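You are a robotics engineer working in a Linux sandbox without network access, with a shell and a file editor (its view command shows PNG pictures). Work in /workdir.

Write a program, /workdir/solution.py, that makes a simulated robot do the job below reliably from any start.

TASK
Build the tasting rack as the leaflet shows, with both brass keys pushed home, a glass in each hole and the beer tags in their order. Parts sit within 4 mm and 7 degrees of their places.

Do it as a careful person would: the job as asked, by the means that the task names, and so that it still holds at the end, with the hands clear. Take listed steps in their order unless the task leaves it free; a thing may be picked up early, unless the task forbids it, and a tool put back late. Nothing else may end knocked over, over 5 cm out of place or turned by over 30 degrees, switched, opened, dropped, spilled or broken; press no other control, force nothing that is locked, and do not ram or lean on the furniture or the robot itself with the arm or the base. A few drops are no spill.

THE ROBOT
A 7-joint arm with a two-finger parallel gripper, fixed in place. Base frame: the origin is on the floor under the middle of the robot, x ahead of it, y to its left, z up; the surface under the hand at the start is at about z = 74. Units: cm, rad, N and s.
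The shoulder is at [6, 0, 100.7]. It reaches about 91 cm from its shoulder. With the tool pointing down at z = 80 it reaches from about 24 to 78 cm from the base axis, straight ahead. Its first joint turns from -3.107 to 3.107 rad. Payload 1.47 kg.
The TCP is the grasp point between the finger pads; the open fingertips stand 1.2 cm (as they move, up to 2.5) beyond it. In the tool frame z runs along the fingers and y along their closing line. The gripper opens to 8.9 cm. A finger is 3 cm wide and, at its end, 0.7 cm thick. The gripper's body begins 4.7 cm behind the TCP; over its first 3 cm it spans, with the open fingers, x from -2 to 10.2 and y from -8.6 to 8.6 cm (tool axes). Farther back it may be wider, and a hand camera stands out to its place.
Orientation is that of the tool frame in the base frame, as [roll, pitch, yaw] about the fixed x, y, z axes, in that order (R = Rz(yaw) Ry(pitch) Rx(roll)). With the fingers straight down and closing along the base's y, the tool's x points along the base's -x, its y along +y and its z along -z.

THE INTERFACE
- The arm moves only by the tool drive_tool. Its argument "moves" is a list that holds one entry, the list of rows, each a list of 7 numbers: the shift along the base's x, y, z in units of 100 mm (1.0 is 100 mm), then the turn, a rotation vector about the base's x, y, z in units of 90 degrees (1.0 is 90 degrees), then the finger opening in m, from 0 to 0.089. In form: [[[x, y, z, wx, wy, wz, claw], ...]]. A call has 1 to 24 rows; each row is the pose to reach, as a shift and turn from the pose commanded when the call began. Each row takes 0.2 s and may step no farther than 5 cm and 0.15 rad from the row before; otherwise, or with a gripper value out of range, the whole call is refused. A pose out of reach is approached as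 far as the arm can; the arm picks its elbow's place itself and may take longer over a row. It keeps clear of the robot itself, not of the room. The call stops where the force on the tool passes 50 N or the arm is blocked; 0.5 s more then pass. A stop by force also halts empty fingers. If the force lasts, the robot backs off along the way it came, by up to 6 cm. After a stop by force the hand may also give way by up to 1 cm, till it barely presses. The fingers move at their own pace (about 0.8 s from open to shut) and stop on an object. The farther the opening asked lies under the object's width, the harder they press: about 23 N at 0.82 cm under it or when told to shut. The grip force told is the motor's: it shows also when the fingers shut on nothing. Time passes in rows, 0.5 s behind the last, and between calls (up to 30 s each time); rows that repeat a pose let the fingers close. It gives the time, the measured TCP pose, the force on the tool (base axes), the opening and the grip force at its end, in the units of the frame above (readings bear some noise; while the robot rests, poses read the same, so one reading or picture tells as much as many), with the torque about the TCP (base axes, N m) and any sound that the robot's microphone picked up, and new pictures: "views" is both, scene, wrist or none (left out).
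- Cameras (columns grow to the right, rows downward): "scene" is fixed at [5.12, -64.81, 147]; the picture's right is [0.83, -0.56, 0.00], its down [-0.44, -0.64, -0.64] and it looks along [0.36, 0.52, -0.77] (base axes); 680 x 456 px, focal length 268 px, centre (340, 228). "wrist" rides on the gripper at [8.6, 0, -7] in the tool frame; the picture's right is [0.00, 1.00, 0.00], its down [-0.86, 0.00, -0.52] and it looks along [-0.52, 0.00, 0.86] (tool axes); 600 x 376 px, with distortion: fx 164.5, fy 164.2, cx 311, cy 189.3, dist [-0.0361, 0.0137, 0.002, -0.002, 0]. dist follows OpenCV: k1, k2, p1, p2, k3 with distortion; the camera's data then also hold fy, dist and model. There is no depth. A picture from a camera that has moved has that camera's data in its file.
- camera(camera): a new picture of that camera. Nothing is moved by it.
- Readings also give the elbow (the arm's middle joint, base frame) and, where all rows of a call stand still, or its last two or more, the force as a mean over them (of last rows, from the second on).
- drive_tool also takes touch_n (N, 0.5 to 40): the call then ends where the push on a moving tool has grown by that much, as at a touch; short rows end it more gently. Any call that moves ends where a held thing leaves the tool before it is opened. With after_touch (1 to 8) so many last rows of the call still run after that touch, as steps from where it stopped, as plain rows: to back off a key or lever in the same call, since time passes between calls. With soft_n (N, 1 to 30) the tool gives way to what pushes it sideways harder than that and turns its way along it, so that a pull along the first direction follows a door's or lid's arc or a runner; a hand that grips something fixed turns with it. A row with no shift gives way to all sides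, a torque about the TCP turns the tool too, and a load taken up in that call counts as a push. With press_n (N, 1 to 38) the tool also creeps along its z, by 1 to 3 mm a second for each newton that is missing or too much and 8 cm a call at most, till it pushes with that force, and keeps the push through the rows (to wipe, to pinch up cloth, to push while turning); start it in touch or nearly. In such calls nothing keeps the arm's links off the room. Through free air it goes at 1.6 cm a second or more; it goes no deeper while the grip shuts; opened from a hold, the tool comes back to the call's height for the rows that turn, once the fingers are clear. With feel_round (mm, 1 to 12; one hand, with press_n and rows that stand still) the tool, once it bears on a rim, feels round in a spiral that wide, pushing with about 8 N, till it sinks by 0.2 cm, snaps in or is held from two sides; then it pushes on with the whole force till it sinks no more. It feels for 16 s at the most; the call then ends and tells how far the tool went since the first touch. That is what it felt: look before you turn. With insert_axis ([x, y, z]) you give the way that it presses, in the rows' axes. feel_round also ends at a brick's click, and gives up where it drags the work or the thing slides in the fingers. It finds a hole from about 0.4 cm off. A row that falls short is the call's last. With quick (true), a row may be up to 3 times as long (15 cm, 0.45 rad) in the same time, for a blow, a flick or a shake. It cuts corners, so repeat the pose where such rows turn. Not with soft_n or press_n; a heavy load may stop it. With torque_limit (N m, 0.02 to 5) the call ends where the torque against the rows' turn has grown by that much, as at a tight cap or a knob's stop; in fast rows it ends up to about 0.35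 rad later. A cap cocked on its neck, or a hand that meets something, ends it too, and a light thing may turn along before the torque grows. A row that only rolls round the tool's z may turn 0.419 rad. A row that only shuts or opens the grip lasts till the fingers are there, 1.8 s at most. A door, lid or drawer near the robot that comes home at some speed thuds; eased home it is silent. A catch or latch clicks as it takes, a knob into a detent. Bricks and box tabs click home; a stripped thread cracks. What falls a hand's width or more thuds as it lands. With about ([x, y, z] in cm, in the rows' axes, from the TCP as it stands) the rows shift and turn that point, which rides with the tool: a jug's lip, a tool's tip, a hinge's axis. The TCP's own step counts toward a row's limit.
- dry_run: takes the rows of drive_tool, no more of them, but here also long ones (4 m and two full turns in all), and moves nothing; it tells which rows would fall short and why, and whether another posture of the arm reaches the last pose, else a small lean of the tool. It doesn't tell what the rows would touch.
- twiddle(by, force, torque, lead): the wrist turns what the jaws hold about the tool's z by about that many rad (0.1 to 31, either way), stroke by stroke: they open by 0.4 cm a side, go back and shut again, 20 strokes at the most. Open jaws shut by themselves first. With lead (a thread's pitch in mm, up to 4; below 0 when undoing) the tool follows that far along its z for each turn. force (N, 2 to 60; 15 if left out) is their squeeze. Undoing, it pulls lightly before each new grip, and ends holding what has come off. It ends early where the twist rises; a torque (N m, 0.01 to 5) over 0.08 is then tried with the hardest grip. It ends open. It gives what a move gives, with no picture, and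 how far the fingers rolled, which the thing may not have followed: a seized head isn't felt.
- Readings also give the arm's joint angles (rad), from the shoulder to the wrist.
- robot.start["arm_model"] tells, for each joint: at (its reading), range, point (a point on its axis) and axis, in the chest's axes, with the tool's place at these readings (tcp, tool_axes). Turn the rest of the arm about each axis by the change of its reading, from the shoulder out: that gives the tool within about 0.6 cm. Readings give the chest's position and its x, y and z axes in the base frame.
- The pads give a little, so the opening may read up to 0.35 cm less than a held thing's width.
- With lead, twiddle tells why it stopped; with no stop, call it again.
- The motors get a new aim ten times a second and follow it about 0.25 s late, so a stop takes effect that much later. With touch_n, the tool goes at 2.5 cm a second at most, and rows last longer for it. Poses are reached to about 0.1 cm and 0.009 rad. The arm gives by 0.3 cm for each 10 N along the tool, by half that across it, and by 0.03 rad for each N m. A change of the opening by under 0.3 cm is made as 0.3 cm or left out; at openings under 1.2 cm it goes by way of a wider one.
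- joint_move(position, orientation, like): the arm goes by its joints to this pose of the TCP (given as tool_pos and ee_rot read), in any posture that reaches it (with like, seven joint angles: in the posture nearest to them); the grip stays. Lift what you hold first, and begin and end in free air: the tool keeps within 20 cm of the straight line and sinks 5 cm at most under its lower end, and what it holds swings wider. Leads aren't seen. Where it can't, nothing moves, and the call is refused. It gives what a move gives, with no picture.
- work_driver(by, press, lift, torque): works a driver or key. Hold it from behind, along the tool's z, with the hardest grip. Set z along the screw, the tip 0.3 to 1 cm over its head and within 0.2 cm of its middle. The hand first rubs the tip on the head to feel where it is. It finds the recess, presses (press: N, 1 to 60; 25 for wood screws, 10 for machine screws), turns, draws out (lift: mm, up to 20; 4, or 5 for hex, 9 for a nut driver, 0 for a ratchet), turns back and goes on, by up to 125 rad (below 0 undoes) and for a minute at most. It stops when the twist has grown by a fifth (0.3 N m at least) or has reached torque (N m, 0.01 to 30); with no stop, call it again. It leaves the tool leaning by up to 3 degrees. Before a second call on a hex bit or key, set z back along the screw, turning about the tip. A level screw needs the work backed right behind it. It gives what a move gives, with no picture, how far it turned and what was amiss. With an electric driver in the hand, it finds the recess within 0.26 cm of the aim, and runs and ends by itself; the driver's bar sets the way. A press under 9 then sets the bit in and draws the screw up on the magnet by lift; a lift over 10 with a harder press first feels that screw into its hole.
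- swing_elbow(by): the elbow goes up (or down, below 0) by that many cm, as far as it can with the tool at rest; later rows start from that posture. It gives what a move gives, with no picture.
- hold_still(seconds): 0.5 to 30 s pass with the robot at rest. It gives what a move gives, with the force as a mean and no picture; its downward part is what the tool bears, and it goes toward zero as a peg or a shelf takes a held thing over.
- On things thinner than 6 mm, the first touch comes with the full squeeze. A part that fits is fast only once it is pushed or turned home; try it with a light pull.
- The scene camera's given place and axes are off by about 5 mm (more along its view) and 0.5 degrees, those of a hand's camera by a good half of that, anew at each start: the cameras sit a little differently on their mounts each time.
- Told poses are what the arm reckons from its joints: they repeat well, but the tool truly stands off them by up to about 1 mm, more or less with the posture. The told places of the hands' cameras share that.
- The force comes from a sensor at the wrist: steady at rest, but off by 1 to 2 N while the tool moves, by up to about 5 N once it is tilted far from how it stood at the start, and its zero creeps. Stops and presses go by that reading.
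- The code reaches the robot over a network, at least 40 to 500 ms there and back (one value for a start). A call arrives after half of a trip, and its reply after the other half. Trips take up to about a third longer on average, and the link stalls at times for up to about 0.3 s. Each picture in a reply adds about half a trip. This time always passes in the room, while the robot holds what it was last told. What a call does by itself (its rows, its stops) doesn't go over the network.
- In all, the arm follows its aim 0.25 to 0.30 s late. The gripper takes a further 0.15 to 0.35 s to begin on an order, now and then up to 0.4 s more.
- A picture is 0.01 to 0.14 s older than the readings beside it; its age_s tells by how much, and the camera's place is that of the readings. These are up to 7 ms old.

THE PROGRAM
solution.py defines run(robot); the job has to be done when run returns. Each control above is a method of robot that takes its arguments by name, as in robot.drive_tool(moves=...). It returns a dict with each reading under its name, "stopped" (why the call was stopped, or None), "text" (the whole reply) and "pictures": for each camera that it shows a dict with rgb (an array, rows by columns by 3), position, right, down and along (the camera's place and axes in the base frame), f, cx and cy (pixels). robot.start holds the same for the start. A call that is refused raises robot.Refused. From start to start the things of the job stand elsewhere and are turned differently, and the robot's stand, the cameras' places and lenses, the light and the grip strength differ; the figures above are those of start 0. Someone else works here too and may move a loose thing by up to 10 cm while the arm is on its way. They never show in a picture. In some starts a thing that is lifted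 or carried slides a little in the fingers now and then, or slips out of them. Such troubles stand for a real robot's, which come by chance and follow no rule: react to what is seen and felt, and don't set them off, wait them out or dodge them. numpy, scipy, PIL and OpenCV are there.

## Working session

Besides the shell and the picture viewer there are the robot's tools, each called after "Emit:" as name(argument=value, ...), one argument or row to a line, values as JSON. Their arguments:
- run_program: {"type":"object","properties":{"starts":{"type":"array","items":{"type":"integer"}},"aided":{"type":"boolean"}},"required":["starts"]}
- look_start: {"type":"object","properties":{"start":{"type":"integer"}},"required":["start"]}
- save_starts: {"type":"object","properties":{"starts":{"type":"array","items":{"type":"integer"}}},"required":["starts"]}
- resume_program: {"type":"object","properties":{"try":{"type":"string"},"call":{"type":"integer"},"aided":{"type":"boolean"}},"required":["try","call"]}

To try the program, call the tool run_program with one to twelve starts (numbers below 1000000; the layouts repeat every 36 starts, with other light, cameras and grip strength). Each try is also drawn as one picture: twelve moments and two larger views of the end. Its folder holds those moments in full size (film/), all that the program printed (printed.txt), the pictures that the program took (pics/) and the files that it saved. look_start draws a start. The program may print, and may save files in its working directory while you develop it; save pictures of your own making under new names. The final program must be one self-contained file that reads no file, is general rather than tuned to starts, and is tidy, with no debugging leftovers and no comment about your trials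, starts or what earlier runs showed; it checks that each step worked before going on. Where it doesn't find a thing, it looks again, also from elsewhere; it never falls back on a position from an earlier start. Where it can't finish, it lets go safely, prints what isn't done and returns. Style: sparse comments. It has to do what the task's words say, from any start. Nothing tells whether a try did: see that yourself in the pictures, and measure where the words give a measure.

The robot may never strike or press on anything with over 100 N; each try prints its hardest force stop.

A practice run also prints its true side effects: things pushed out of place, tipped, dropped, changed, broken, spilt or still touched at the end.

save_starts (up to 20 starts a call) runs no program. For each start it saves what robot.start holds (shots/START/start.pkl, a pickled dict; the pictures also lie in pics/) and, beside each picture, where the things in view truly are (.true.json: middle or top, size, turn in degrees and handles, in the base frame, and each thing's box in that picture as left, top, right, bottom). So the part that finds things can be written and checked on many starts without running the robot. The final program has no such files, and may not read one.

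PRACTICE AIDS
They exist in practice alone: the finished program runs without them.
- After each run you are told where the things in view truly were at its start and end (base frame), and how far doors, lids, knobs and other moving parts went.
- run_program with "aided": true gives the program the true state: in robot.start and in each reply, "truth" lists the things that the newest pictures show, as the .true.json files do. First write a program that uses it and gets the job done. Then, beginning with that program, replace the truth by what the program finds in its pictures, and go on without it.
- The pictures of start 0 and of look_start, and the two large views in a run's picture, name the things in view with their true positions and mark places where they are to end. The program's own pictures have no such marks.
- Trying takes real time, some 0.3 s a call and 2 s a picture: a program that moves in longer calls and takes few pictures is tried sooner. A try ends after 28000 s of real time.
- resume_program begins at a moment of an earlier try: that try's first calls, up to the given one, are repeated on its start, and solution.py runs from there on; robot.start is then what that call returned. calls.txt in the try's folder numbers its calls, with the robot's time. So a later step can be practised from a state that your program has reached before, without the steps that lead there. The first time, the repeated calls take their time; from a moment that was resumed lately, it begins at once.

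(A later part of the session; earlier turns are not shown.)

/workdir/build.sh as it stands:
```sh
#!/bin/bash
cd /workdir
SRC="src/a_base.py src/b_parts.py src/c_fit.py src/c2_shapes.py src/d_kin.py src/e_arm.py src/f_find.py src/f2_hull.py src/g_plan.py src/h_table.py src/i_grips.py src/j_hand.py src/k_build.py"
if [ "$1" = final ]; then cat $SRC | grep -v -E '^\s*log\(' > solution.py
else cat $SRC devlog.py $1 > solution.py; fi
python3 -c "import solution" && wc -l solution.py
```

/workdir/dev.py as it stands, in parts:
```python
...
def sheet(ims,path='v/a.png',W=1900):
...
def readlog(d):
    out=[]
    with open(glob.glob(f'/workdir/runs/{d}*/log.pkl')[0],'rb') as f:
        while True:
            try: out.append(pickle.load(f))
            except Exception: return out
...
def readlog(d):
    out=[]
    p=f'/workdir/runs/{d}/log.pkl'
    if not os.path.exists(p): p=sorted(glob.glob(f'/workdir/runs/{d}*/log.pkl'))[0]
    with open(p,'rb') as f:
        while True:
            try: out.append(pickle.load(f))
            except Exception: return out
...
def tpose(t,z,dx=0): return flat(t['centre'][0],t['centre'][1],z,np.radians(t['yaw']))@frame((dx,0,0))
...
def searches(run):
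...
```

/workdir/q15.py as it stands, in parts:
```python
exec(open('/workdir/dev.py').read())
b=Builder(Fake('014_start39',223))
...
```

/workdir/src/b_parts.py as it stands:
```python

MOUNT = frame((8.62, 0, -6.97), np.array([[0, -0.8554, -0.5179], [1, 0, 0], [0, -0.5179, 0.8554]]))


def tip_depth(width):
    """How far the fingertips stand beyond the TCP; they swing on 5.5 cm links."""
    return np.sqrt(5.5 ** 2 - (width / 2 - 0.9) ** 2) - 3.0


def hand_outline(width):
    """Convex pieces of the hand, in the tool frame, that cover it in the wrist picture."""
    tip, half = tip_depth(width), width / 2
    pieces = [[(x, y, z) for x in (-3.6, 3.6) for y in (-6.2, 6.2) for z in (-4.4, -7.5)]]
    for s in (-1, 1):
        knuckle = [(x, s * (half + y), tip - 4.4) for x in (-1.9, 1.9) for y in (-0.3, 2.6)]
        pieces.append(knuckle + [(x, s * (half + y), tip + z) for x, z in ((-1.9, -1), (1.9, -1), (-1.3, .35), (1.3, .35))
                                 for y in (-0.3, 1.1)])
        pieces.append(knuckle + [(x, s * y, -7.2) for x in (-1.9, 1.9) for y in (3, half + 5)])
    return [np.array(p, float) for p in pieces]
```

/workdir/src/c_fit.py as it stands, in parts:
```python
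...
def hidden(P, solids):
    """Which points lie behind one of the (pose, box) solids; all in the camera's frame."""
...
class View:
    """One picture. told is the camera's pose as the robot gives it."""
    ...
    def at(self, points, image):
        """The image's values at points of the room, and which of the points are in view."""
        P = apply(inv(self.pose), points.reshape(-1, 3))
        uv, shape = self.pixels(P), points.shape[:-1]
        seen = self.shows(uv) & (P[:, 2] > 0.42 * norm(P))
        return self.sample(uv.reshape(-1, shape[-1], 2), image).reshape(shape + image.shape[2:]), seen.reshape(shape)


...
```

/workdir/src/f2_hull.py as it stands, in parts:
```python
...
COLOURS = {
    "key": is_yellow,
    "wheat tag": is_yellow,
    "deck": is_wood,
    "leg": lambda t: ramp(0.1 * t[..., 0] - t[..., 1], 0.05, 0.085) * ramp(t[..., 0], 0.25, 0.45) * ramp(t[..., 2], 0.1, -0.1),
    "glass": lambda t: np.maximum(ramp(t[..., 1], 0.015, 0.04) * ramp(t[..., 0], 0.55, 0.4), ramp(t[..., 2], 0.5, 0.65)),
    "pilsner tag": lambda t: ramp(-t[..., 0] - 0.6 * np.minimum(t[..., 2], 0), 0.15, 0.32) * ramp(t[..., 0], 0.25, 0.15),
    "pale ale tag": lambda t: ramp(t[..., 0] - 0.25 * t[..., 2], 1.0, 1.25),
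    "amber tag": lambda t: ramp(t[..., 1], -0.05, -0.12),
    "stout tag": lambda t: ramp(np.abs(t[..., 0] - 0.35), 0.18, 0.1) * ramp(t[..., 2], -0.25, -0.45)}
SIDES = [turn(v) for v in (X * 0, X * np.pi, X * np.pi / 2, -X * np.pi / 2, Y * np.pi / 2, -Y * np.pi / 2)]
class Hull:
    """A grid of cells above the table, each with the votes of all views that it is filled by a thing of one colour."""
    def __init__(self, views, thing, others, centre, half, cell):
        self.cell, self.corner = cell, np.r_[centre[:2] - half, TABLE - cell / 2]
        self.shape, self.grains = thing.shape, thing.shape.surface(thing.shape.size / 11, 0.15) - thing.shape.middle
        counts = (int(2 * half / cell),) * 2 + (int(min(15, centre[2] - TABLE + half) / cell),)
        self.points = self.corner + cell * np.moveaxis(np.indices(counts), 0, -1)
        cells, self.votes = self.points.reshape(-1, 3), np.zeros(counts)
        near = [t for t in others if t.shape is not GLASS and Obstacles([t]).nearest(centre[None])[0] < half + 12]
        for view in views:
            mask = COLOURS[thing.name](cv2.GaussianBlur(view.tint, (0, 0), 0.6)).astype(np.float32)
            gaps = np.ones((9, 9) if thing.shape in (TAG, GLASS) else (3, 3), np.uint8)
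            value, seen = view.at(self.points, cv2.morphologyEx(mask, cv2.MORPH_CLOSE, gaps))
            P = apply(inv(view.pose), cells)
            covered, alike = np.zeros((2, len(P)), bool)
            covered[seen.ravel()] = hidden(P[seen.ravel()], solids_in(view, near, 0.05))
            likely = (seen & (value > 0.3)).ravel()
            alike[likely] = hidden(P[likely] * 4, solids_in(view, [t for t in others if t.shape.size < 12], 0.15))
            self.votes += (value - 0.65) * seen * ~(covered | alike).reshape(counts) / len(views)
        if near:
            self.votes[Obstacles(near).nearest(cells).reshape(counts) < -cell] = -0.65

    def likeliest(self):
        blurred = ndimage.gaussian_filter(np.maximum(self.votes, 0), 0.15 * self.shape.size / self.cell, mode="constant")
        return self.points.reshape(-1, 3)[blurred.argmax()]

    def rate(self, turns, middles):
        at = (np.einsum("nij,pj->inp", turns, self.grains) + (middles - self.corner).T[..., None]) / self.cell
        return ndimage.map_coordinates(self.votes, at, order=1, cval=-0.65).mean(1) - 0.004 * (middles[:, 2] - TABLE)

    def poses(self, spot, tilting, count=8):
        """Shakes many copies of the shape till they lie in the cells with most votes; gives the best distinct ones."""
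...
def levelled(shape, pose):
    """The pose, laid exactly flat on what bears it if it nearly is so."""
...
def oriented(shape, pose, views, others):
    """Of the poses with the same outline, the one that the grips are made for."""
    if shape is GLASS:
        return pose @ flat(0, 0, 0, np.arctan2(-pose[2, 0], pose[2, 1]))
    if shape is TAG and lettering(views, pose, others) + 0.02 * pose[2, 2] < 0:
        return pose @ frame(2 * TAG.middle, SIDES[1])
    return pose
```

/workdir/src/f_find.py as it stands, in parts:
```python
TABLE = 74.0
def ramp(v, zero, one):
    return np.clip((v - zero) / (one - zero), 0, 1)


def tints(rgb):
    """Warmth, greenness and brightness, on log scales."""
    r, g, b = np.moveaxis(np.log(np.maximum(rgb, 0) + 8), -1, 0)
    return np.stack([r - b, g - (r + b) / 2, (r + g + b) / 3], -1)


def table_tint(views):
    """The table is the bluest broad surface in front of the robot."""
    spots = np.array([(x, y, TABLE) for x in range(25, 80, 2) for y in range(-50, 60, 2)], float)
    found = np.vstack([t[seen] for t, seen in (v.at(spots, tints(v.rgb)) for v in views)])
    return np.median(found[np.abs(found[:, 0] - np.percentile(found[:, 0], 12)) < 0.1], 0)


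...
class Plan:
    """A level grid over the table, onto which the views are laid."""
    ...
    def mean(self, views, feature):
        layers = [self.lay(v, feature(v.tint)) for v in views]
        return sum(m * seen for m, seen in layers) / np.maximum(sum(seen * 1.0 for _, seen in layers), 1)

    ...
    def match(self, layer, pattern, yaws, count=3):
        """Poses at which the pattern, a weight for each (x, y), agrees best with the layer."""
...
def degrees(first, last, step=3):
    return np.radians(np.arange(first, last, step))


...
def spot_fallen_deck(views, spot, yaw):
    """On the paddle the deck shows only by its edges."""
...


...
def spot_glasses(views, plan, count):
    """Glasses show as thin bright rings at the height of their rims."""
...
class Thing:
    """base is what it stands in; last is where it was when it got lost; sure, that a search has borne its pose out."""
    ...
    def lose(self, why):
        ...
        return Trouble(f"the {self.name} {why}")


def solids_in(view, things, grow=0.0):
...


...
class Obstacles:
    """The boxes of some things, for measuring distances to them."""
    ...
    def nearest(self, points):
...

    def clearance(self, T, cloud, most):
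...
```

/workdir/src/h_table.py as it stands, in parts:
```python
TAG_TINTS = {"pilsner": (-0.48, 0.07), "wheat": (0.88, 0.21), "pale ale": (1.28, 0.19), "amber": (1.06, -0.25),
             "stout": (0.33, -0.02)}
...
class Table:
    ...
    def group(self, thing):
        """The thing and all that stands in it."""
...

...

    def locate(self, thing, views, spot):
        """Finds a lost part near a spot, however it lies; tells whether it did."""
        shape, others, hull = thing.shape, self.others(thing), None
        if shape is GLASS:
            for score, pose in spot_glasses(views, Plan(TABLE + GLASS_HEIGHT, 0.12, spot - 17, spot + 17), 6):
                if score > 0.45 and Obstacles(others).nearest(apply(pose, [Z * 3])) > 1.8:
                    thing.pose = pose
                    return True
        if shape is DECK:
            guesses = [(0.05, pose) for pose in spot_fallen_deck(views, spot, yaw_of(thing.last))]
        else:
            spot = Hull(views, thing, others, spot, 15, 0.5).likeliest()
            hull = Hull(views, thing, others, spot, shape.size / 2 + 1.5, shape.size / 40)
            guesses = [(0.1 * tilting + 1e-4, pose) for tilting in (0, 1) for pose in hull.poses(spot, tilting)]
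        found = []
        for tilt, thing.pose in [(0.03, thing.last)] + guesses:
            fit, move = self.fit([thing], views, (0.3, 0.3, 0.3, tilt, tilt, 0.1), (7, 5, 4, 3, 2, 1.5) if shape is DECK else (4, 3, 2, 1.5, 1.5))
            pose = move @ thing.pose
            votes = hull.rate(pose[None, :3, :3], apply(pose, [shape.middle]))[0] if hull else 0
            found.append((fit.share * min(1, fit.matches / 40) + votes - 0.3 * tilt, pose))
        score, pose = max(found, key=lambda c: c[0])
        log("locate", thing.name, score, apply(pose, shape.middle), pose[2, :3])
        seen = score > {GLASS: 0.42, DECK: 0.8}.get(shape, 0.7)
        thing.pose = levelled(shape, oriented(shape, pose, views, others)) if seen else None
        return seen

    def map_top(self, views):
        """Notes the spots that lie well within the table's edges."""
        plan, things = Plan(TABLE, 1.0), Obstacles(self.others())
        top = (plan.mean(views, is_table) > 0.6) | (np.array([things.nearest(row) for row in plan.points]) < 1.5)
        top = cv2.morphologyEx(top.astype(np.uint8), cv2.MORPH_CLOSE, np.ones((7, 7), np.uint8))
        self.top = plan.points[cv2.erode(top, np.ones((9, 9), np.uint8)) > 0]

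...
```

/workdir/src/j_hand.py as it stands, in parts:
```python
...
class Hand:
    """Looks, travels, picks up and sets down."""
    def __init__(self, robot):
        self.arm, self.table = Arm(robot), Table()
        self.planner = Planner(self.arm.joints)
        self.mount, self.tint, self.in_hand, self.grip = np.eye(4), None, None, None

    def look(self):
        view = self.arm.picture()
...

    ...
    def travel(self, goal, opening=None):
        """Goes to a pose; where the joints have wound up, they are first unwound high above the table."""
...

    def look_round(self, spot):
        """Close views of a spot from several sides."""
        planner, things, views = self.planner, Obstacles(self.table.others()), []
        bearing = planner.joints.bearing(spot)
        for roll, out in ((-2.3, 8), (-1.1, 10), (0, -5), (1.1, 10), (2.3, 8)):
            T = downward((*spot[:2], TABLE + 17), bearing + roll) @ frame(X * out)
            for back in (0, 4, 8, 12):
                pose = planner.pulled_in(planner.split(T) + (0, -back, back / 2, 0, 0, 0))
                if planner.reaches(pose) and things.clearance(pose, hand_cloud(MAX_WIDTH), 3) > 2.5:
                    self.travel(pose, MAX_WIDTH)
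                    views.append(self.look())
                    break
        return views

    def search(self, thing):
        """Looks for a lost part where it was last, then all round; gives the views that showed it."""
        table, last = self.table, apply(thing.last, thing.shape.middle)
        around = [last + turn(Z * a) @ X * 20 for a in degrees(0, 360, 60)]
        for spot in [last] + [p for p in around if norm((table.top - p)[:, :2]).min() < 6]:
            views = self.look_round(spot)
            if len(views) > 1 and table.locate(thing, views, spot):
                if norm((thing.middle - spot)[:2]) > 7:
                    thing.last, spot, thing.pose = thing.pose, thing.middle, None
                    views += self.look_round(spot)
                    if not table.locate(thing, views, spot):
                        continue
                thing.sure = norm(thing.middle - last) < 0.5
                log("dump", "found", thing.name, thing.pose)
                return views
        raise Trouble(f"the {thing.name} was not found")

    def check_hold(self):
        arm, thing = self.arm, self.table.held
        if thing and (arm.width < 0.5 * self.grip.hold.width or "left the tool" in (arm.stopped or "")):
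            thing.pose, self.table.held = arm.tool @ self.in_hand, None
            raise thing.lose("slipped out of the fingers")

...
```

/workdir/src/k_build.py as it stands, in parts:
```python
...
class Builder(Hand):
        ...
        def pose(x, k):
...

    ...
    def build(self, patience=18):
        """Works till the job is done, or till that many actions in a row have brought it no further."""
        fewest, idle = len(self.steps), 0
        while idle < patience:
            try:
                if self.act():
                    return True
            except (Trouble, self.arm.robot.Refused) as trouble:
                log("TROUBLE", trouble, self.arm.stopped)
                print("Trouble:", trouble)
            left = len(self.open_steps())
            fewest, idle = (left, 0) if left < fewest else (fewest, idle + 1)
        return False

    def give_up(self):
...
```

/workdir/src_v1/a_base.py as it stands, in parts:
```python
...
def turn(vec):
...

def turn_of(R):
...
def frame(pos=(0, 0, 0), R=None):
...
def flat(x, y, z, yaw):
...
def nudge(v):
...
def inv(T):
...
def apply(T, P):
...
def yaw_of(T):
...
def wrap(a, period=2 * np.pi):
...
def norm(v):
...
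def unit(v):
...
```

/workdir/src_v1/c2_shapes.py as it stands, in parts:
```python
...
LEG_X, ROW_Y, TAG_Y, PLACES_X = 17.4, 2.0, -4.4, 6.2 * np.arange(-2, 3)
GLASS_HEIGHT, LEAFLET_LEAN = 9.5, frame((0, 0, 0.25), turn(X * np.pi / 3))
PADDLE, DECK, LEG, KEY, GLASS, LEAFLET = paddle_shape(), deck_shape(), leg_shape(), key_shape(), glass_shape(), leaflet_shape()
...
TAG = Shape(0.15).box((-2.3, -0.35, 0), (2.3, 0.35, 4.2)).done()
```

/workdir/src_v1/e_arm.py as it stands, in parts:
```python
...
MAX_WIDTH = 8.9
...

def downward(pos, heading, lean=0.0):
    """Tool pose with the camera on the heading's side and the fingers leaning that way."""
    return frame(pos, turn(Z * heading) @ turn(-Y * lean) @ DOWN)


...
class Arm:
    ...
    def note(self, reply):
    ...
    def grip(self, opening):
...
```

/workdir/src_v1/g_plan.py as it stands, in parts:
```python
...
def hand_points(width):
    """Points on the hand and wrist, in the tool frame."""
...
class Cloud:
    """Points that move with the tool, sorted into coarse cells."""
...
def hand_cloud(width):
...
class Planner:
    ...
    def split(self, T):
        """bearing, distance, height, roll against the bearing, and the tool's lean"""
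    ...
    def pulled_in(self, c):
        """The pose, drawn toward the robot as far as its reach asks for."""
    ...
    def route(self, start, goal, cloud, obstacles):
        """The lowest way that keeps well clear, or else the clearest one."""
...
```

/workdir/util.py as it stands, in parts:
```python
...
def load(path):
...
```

View /workdir/v/a.png

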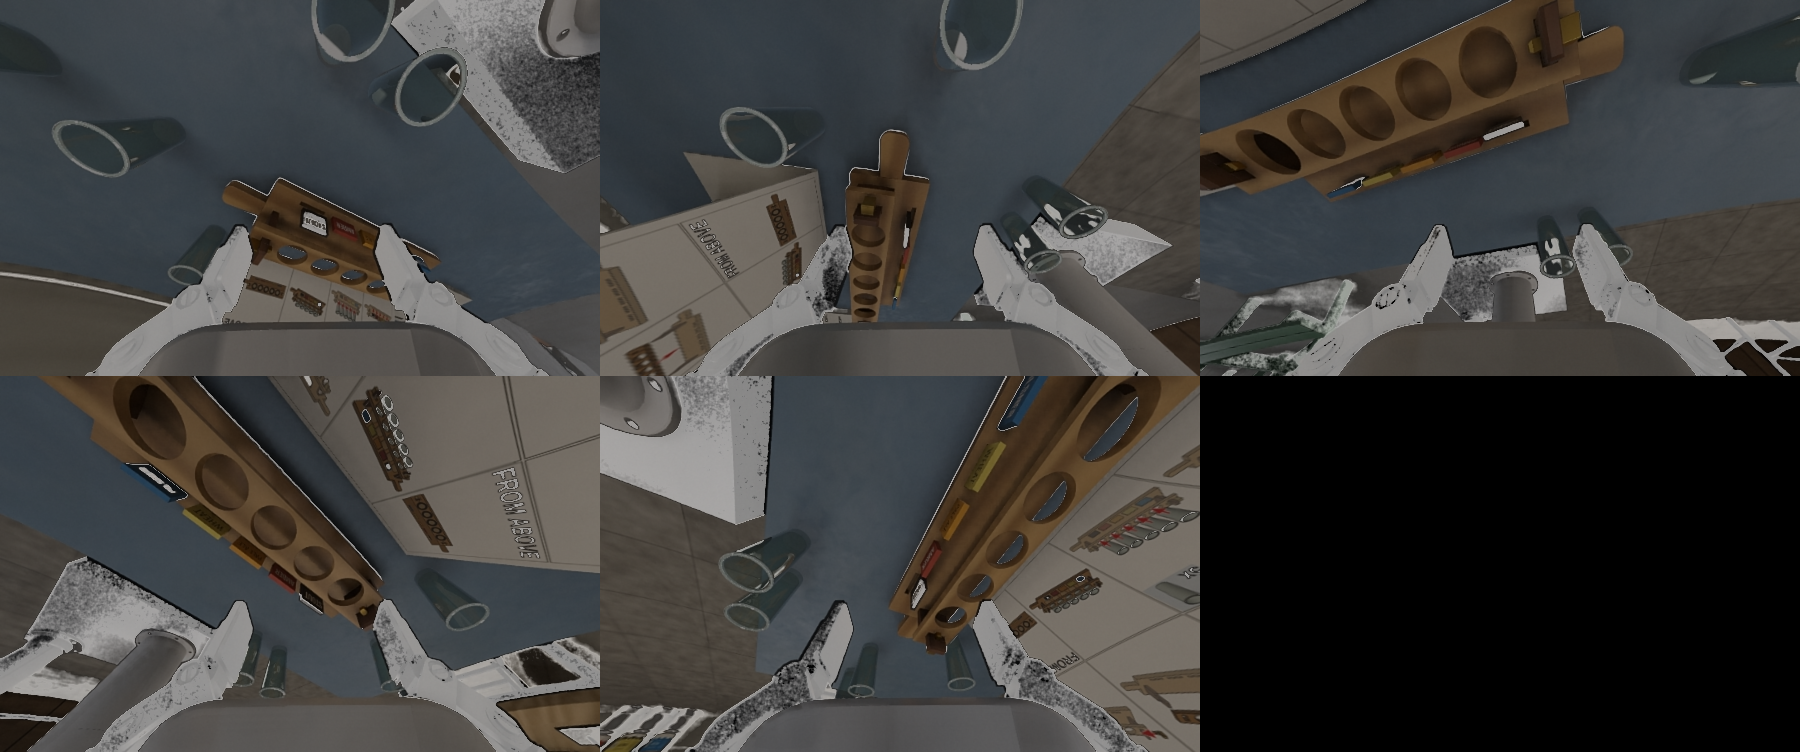

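```bash
cd /workdir && cat > q16.py <<'EOF'
exec(open('/workdir/dev.py').read())
import re
SH={'brass key':('key',KEY),'rack leg':('leg',LEG),'glass deck':('deck',DECK),'flight paddle':('paddle',PADDLE),'flight glass':('glass',GLASS)}
def thing_of(t):
    nm,sh=SH.get(t['name'],(t['name'],TAG if 'tag' in t['name'] else None))
    if sh is None or t['tilt']>1: return None
    if sh is PADDLE: return Thing(nm,sh,tpose(t,76.1,-3.3))
    return Thing(nm,sh,flat(*t['centre'],np.radians(t['yaw']))@frame(-sh.middle))
def face_points(sh,inset,n,rng):
    P,N=[],[]
    for lo,hi in sh.boxes[:2 if sh in(LEG,KEY) else 1]:
        for k in range(3):
            for s,e in((-1,lo),(1,hi)):
                if k==2 and s<0: continue
                p=rng.uniform(lo+np.minimum(inset,(hi-lo)/2),hi-np.minimum(inset,(hi-lo)/2),(n,3)); p[:,k]=e[k]; P.append(p); N.append(np.tile(np.eye(3)[k]*s,(n,1)))
    P,N=np.vstack(P),np.vstack(N)
    if sh is TAG: ok=(P[:,2]<2.1)&(P[:,2]>1.3)|(P[:,2]>3.7); P,N=P[ok],N[ok]
    if sh is DECK: ok=(np.hypot(wrap(P[:,0],6.2),P[:,1])>2.7)&(abs(P[:,0])<16); P,N=P[ok],N[ok]
    return P,N
S={}; rng=np.random.default_rng(0)
for d in sorted(glob.glob('runs/01[124]_*')):
    run=d[5:]; L=readlog(run)[:330]
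    m=[l for l in open(d+'/notes.txt') if ' calibrate ' in l][-1]; x=np.array(re.search(r'\[(.*?)\]',m).group(1).split(),float); mount=nudge(x)
    tint=None; seen={}
    for n,name,kw,o,dt in L:
        if name!='camera': continue
        v=View(o['pictures']['wrist'],w); v.pose=v.told@mount
        if tint is None: tint=table_tint([v])
        T=cv2.GaussianBlur(tints(v.rgb)-tint,(0,0),.6)
        things=[t for t in map(thing_of,o['truth']) if t]
        for t in things:
            if t.shape is GLASS or norm(t.pos-v.pose[:3,3])>30 or norm(t.pos-v.pose[:3,3])<13: continue
            P,N=face_points(t.shape,.3,12,rng); P=apply(t.pose,P); N=N@t.pose[:3,:3].T
            ok=(unit(v.pose[:3,3]-P)*N).sum(1)>.3
            val,sn=v.at(P,T); C=apply(inv(v.pose),P+N*.15)
            ok&=sn&~hidden(C,solids_in(v,[t],0)+solids_in(v,[u for u in things if u is not t],.12))
            S.setdefault(t.name,[]).append(val[ok])
        w=w
    
        if 'gripper_width' in o: w=o['gripper_width']
    
EOF
python3 - <<'EOF'
s=open('/workdir/q16.py').read()
s=s[:s.index("        w=w\n")].replace("        if name!='camera': continue","        w=o.get('gripper_width',8.9) if name!='camera' else w\n        if name!='camera': continue")+"pickle.dump({k:np.vstack(v) for k,v in S.items()},open('tints.pkl','wb'))\n"
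open('/workdir/q16.py','w').write(s)
EOF
export OMP_NUM_THREADS=1; time python3 q16.py; cat > q17.py <<'EOF'
exec(open('/workdir/dev.py').read())
S=pickle.load(open('tints.pkl','rb'))
col={'key':(0,150,200),'leg':(20,40,110),'deck':(150,200,240),'paddle':(150,200,240),'pilsner tag':(255,80,0),'wheat tag':(0,230,230),'pale ale tag':(0,130,255),'amber tag':(0,0,230),'stout tag':(0,0,0)}
ims=[]
for (a,ra),(b,rb) in (((0,(-1.2,2.4)),(2,(-2.2,1.2))),((0,(-1.2,2.4)),(1,(-.6,.6)))):
    im=np.full((800,940,3),255,np.uint8)
    for g in np.arange(-2,2.5,.5):
        x=int((g-ra[0])/(ra[1]-ra[0])*940); cv2.line(im,(x,0),(x,800),(220,)*3); cv2.putText(im,str(g),(x,12),0,.4,(0,0,0))
    for g in np.arange(-2,2.5,.5 if b==2 else .1):
        y=int(800-(g-rb[0])/(rb[1]-rb[0])*800); cv2.line(im,(0,y),(940,y),(220,)*3); cv2.putText(im,'%.1f'%g,(0,y),0,.4,(0,0,0))
    for k in ['paddle','deck']+[k for k in S if k not in('paddle','deck')]:
        for p in S[k][np.random.default_rng(0).permutation(len(S[k]))[:2500]]:
            cv2.circle(im,(int((p[a]-ra[0])/(ra[1]-ra[0])*940),int(800-(p[b]-rb[0])/(rb[1]-rb[0])*800)),1,col[k],-1)
    ims.append(im)
sheet(ims)
print(' '*13,[k[:5] for k in S])
for c,f in COLOURS.items(): print('%-13s'%c,['%.2f'%f(v).mean() for v in S.values()])
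EOF
python3 q17.py
```

```text
              ['paddl', 'deck', 'leg', 'pilsn', 'pale ', 'amber', 'stout', 'wheat', 'key']
key           ['0.00', '0.00', '0.00', '0.00', '0.73', '0.00', '0.00', '1.00', '0.95']
wheat tag     ['0.00', '0.00', '0.00', '0.00', '0.73', '0.00', '0.00', '1.00', '0.95']
deck          ['0.80', '0.73', '0.00', '0.00', '0.86', '0.66', '0.00', '0.89', '0.47']
leg           ['0.15', '0.02', '0.95', '0.00', '0.00', '0.97', '0.13', '0.00', '0.00']
glass         ['0.00', '0.00', '0.00', '0.91', '0.00', '0.00', '0.01', '0.00', '0.04']
pilsner tag   ['0.00', '0.00', '0.00', '0.99', '0.00', '0.00', '0.00', '0.00', '0.00']
pale ale tag  ['0.09', '0.14', '0.36', '0.00', '0.95', '0.71', '0.04', '0.18', '0.67']
amber tag     ['0.00', '0.00', '0.08', '0.00', '0.00', '0.99', '0.00', '0.00', '0.00']
stout tag     ['0.00', '0.01', '0.03', '0.01', '0.00', '0.00', '0.86', '0.00', '0.03']
real	1m9.696s
user	1m2.469s
sys	0m3.600s
```

View /workdir/v/a.png

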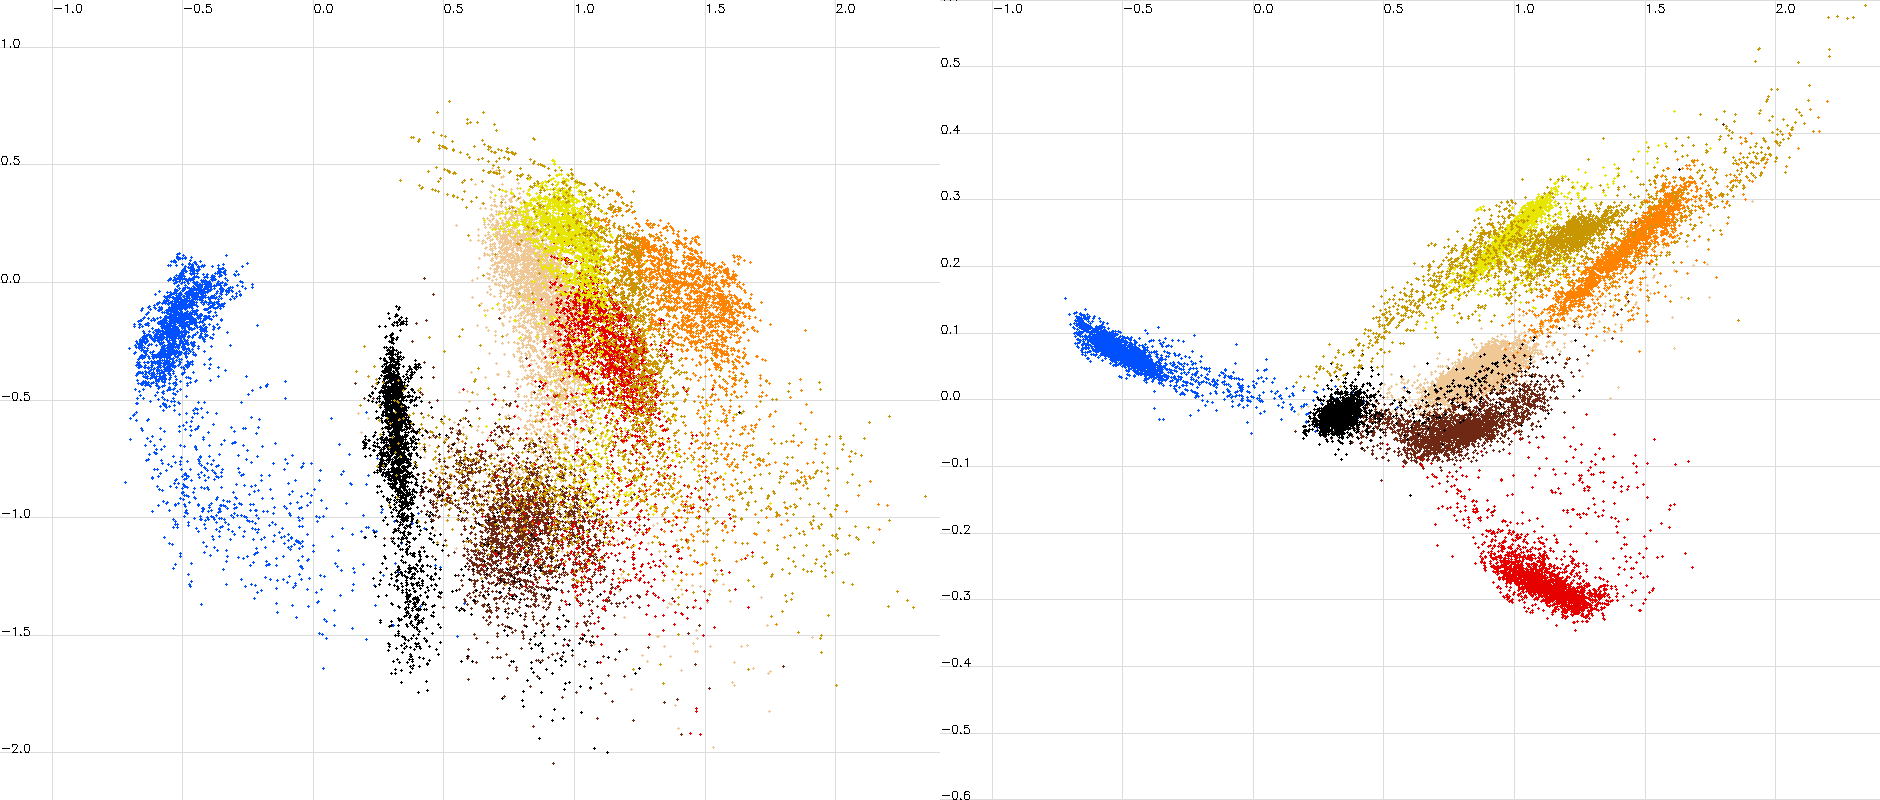

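```bash
cd /workdir && python3 - <<'EOF'
def sub(path, old, new, count=1):
    s=open(path).read(); assert old in s, (path, old); open(path,'w').write(s.replace(old,new,count))
sub('src/f2_hull.py','''ramp(np.abs(t[..., 0] - 0.35), 0.18, 0.1) * ramp(t[..., 2], -0.25, -0.45)}''',
 '''ramp(t[..., 0], 0.15, 0.24) * ramp(t[..., 0] + 0.4 * t[..., 2], 0.4, 0.25) * ramp(t[..., 2], -0.15, -0.35)}''')
sub('src/f2_hull.py','''ramp(t[..., 0] - 0.25 * t[..., 2], 1.0, 1.25),''','''ramp(t[..., 0] - 0.25 * t[..., 2], 1.0, 1.2) * ramp(t[..., 1], 0.06, 0.12),''')
sub('src/f2_hull.py','''    "deck": is_wood,\n''','')
sub('src/f2_hull.py','''        if near:
            self.votes[Obstacles(near).nearest(cells).reshape(counts) < -cell] = -0.65

    def likeliest(self):
        blurred = ndimage.gaussian_filter(np.maximum(self.votes, 0), 0.15 * self.shape.size / self.cell, mode="constant")
        return self.points.reshape(-1, 3)[blurred.argmax()]
''','''        apart = Obstacles(near).nearest(cells).reshape(counts) if near else np.full(counts, 99.0)
        self.votes[apart < -cell] = -0.65
        self.afloat = np.minimum(apart, self.points[..., 2] - TABLE) > 0.5 * self.shape.size

    def likeliest(self, count):
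        """Separate spots with many votes, at which a part could be resting on something."""
        blurred = ndimage.gaussian_filter(np.maximum(self.votes, 0), 0.15 * self.shape.size / self.cell, mode="constant") * ~self.afloat
        for _ in range(count):
            spot = self.points.reshape(-1, 3)[blurred.argmax()]
            blurred[norm(self.points - spot) < 0.6 * self.shape.size] = 0
            yield spot
''')
s=open('src/h_table.py').read()
a,b=s.index('    def locate('),s.index('    def map_top')
s=s[:a]+'''    def match(self, thing, views, guesses, hull=None):
        """The best score and pose that guesses lead to; each guess comes with how far it may tilt."""
        found, reaches = [], (7, 5, 4, 3, 2, 1.5) if thing.shape is DECK else (4, 3, 2, 1.5, 1.5)
        for tilt, guess in guesses:
            thing.pose = guess
            fit, move = self.fit([thing], views, (0.3, 0.3, 0.3, tilt + 1e-4, tilt + 1e-4, 0.1), reaches)
            pose, thing.pose = move @ guess, None
            votes = hull.rate(pose[None, :3, :3], apply(pose, [thing.shape.middle]))[0] if hull else 0
            found.append((fit.share * min(1, fit.matches / 40) + votes - 0.3 * tilt, pose))
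        return max(found, key=lambda c: c[0])

    def locate(self, thing, views, spot):
        """Finds a lost part near a spot, however it lies; tells whether it did."""
        shape, others, known = thing.shape, self.others(thing), [(0.03, thing.last)]
        least, found = {GLASS: 0.42, DECK: 0.8}.get(shape, 0.7), []
        if shape is GLASS:
            for score, pose in spot_glasses(views, Plan(TABLE + GLASS_HEIGHT, 0.12, spot - 17, spot + 17), 6):
                if score > 0.45 and Obstacles(others).nearest(apply(pose, [Z * 3])) > 1.8:
                    thing.pose = pose
                    return True
        if shape is DECK:
            found.append(self.match(thing, views, known + [(0.05, p) for p in spot_fallen_deck(views, spot, yaw_of(thing.last))]))
        else:
            for centre in Hull(views, thing, others, spot, 15, 0.5).likeliest(3):
                hull = Hull(views, thing, others, centre, shape.size / 2 + 1.5, shape.size / 40)
                found.append(self.match(thing, views, known + [(0.1 * k, p) for k in (0, 1) for p in hull.poses(centre, k)], hull))
                if found[-1][0] > least + 0.15:
                    break
        score, pose = max(found, key=lambda c: c[0])
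        log("locate", thing.name, score, apply(pose, shape.middle), pose[2, :3])
        if score > least:
            thing.pose = levelled(shape, oriented(shape, pose, views, others))
        return score > least

'''+s[b:]
open('src/h_table.py','w').write(s)
s=open('src/j_hand.py').read()
a,b=s.index('    def look_round('),s.index('    def check_hold')
s=s[:a]+'''    def look_round(self, spot):
        """Close views of a spot from several sides, a little different each time."""
        planner, things, views = self.planner, Obstacles(self.table.others()), []
        bearing, farther = planner.joints.bearing(spot) + next(self.variation), 2 * next(self.variation) / 0.4
        for roll, out in ((-2.3, 8), (-1.1, 10), (0, -5), (1.1, 10), (2.3, 8)):
            T = downward((*spot[:2], TABLE + 17), bearing + roll) @ frame(X * (out + farther))
            for back in (0, 4, 8, 12):
                pose = planner.pulled_in(planner.split(T) + (0, -back, back / 2, 0, 0, 0))
                if planner.reaches(pose) and things.clearance(pose, hand_cloud(MAX_WIDTH), 3) > 2.5:
                    self.travel(pose, MAX_WIDTH)
                    views.append(self.look())
                    break
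        return views

    def search(self, thing):
        """Looks for a lost part where it was last, then all round; gives the views that showed it."""
        table, last = self.table, apply(thing.last, thing.shape.middle)
        around = [last + turn(Z * a) @ X * far for far, step in ((20, 60), (36, 40)) for a in degrees(0, 360, step)]
        for spot in [last, last] + [p for p in around if norm((table.top - p)[:, :2]).min() < 6] + [last]:
            views = self.look_round(spot)
            log("dump", "search", table.all.index(thing), spot, log_state(table), [(v.told, v.pose) for v in views], self.tint)
            if len(views) > 1 and table.locate(thing, views, spot):
                if norm((thing.middle - spot)[:2]) > 7:
                    spot = thing.middle
                    thing.lose("is seen from afar")
                    views += self.look_round(spot)
                    if not table.locate(thing, views, spot):
                        continue
                thing.sure = norm(thing.middle - last) < 0.5
                return views
        raise Hopeless(f"the {thing.name} was not found")

'''+s[b:]
s=s.replace('''np.eye(4), None, None, None
''','''np.eye(4), None, None, None
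        self.variation = itertools.cycle((0, 0, 0.4, -0.4, -0.4, 0.4))
''',1)
open('src/j_hand.py','w').write(s)
sub('src/e_arm.py','''def downward(''','''class Hopeless(Exception):
    """The job cannot be finished."""


def downward(''')
sub('src/k_build.py','''                print("Trouble:", trouble)
''','''                print("Trouble:", trouble)
            except Hopeless as reason:
                print("Giving up:", reason)
                break
''')
open('devlog.py','a').write('''

def log_state(table):
    return [(t.pose, t.base and t.base.name, t.last) for t in table.all], table.top
''')
open('dev.py','a').write('log_state=state_of\n')
EOF
cat > q18.py <<'EOF'
exec(open('/workdir/dev.py').read())
import time
last=[None]
def log(*a):
    if a[0]=='locate': last[0]=a
for pat in sys.argv[1:]:
  for d in sorted(glob.glob(f'runs/{pat}*')):
    for n,table,thing,V,spot,t in searches(d[5:]):
        t0=time.time(); last[0]=(0,0,9); ok=table.locate(thing,V,spot)
        print(d[5:],n,thing.name,'sc %.2f'%last[0][2],'err %.2f tilt %.0f/%.0f'%(norm(thing.middle-t['centre']),np.degrees(np.arccos(min(1,thing.pose[2,2]))),t['tilt']) if ok and t else (ok,t and t['centre']),'%.0fs'%(time.time()-t0),flush=True)
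EOF
export OMP_NUM_THREADS=1; python3 q17.py | tail -4; python3 q18.py 014_start39;  python3 q11.py stout pale; grep -h -E "TROUBLE|pick|locate|slid|check .* True" runs/014_start51/notes.txt | sed -n 4,14p | cut -c1-170
```

```text
pilsner tag   ['0.00', '0.00', '0.00', '0.99', '0.00', '0.00', '0.00', '0.00', '0.00']
pale ale tag  ['0.03', '0.04', '0.01', '0.00', '0.96', '0.00', '0.00', '0.21', '0.70']
amber tag     ['0.00', '0.00', '0.08', '0.00', '0.00', '0.99', '0.00', '0.00', '0.00']
stout tag     ['0.01', '0.05', '0.40', '0.01', '0.00', '0.01', '0.96', '0.00', '0.07']
014_start39 223 stout tag sc 0.98 err 0.08 tilt 0/0 15s
(0, 4) pale a sc 1.21 err 0.13 tilt 90/90 low 75.60 13s 1.205
(0, 8) stout  sc 0.72 err 0.32 tilt 90/90 low 76.10 28s 0.101
(2, 4) pale a sc 1.21 err 0.12 tilt 90/90 low 76.10 9s 0.455
(2, 8) stout  sc 1.00 err 0.10 tilt 0/0 low 76.10 12s 0.219
(9, 3) pale a sc 1.15 err 0.08 tilt 90/90 low 76.10 9s 1.325
(18, 3) pale a sc 1.20 err 0.03 tilt 0/0 low 76.10 8s 0.137
(18, 6) stout  sc 1.23 err 0.15 tilt 90/90 low 76.10 9s 2.708
61 pick key [63.693  4.059 74.   ] 1.797 1.6 [ 0.083 57.111 77.658 -2.402 -0.     0.15 ]
78 pick key [55.076  2.919 74.   ] 1.434 1.4 [ 0.038 49.128 76.846 -1.593 -0.    -0.   ]
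87 TROUBLE the key slipped out of the fingers stopped in row 5: the held thing left the tool; the commanded pose is now the measured one
97 locate key 1.096 [62.927 -4.895 74.649] [-0. -1.  0.]
108 locate key 1.101 [62.917 -4.875 74.65 ] [-0. -1. -0.]
108 pick key [62.256 -4.192 74.7  ] 1.946 1.4 [-0.12  57.852 77.07  -0.681 -0.     0.524]
124 pick key [63.98  -6.027 74.   ] 1.448 1.4 [-0.121 58.412 76.846 -1.448  0.     0.   ]
141 slide [ 1.011 -0.02   0.056]
148 pick key [81.437 29.681 74.   ] -0.837 1.6 [ 0.363 81.341 77.703  0.467  0.    -0.72 ]
165 TROUBLE the key did not stay as it was put None
180 locate key 1.101 [55.76   3.19  74.902] [-0.  0.  1.]
```

```bash
cd /workdir && ls runs/014_start51/film runs/014_start51/pics | head -24; tail -3 runs/014_start51/calls.txt | cut -c1-200; cat > x_slip.py <<'EOF'


_head_for = Hand.head_for
DROP = {"p": 0.5, "done": set(), "rng": None}


def _dropping(self, goal, opening=None):
    thing, arm = self.table.held, self.arm
    if DROP["rng"] is None:
        DROP["rng"] = np.random.default_rng(int(abs(arm.robot.start["tool_pos"][0]) * 100) + 1)
    rng = DROP["rng"]
    if thing is None or thing in DROP["done"]:
        return _head_for(self, goal, opening)
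    DROP["done"].add(thing)
    if rng.random() > DROP["p"] * (0.6 if thing.shape is GLASS else 1):
        return _head_for(self, goal, opening)
    points = np.vstack([hand_points(round(arm.width, 1)), apply(self.in_hand, thing.shape.skin)])
    poses = self.planner.route(arm.aim, goal, Cloud(points), Obstacles(self.table.others())) + [goal] * 4
    k = int(rng.integers(0, min(12, len(poses) - 3)))
    held = arm.opening
    rows = [[*(T - arm.aim)[:3, 3] / 10, *turn_of(T @ inv(arm.aim)) / (np.pi / 2), (held if i < k else self.grip.hold.loose) / 100] for i, T in enumerate(poses[:k + 4])]
    arm.note(arm.robot.drive_tool(moves=[np.array(rows).tolist()]))
    arm.aim, arm.aim_known, arm.opening = arm.tool, False, self.grip.hold.loose
    thing.pose, self.table.held = arm.tool @ self.in_hand, None
    log("DROP", thing.name, k, len(poses), thing.pos)
    raise thing.lose("was dropped")


Hand.head_for = _dropping
EOF
cat > verdict.py <<'EOF'
exec(open('/workdir/dev.py').read())
def final_truth(run):
    L=readlog(run); out={}
    for n,name,kw,o,dt in L[-4:]:
        for t in o.get('truth',[]):
            lst=out.setdefault(t['name'],[])
            lst[:]=[u for u in lst if norm(np.array(u['centre'])-t['centre'])>1]+[t]
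    return out,L
def verdict(run):
    T,L=final_truth(run)
    if 'flight paddle' not in T: return 'no truth'
    P=inv(tpose(T['flight paddle'][0],76.1,-3.3)); py=T['flight paddle'][0]['yaw']
    want=[('rack leg',(x,2,3.25),180) for x in(-17.4,17.4)]+[('glass deck',(0,2,4.4),180)]+[('brass key',(x,2,5.95),180) for x in(-17.65,17.65)]
    want+=[(b+' tag',(x,-4.4,1.0),180) for b,x in zip(TAG_TINTS,PLACES_X)]+[('flight glass',(x,2,4.75),1) for x in PLACES_X]
    bad=[];worst=0
    for nm,p,per in want:
        c=[(norm(apply(P,t['centre'])-p),t) for t in T.get(nm,[])]
        if not c: bad.append(nm+' unseen'); continue
        d,t=min(c,key=lambda c:c[0]); worst=max(worst,d)
        if d>.38 or t['tilt']>5 or abs(wrap(t['yaw']-py,per))>5: bad.append('%s %.2f t%d'%(nm,d,t['tilt']))
    return 'worst %.2f %s t=%.0f'%(worst,bad or 'OK',[o['time_s'] for _,_,_,o,_ in L if 'time_s' in o][-1])
if __name__=='__main__':
  for r in sys.argv[1:]:
    for d in sorted(glob.glob(f'runs/{r}*')): print(d[5:],verdict(d[5:]),flush=True)
EOF
python3 verdict.py 014_start5 014_start4; rm -rf runs/014_start39/pics; ./build.sh x_slip.py
```

```text
runs/014_start51/film:
00_0s.png
01_30s.png
02_62s.png
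03_92s.png
04_126s.png
05_161s.png
06_207s.png
07_268s.png
08_337s.png
09_440s.png
10_555s.png
11_681s.png

runs/014_start51/pics:
000_scene.json
000_scene.png
000_wrist.json
000_wrist.png
002_wrist.json
002_wrist.png
005_wrist.json
005_wrist.png
007_wrist.json
346 677.6 s camera
347 680.4 s drive_tool
348 680.5 s camera
014_start51 worst 0.18 OK t=680
014_start59 worst 0.18 OK t=592
014_start42 worst 0.19 OK t=622
014_start46 worst 0.21 OK t=552
1894 solution.py
```

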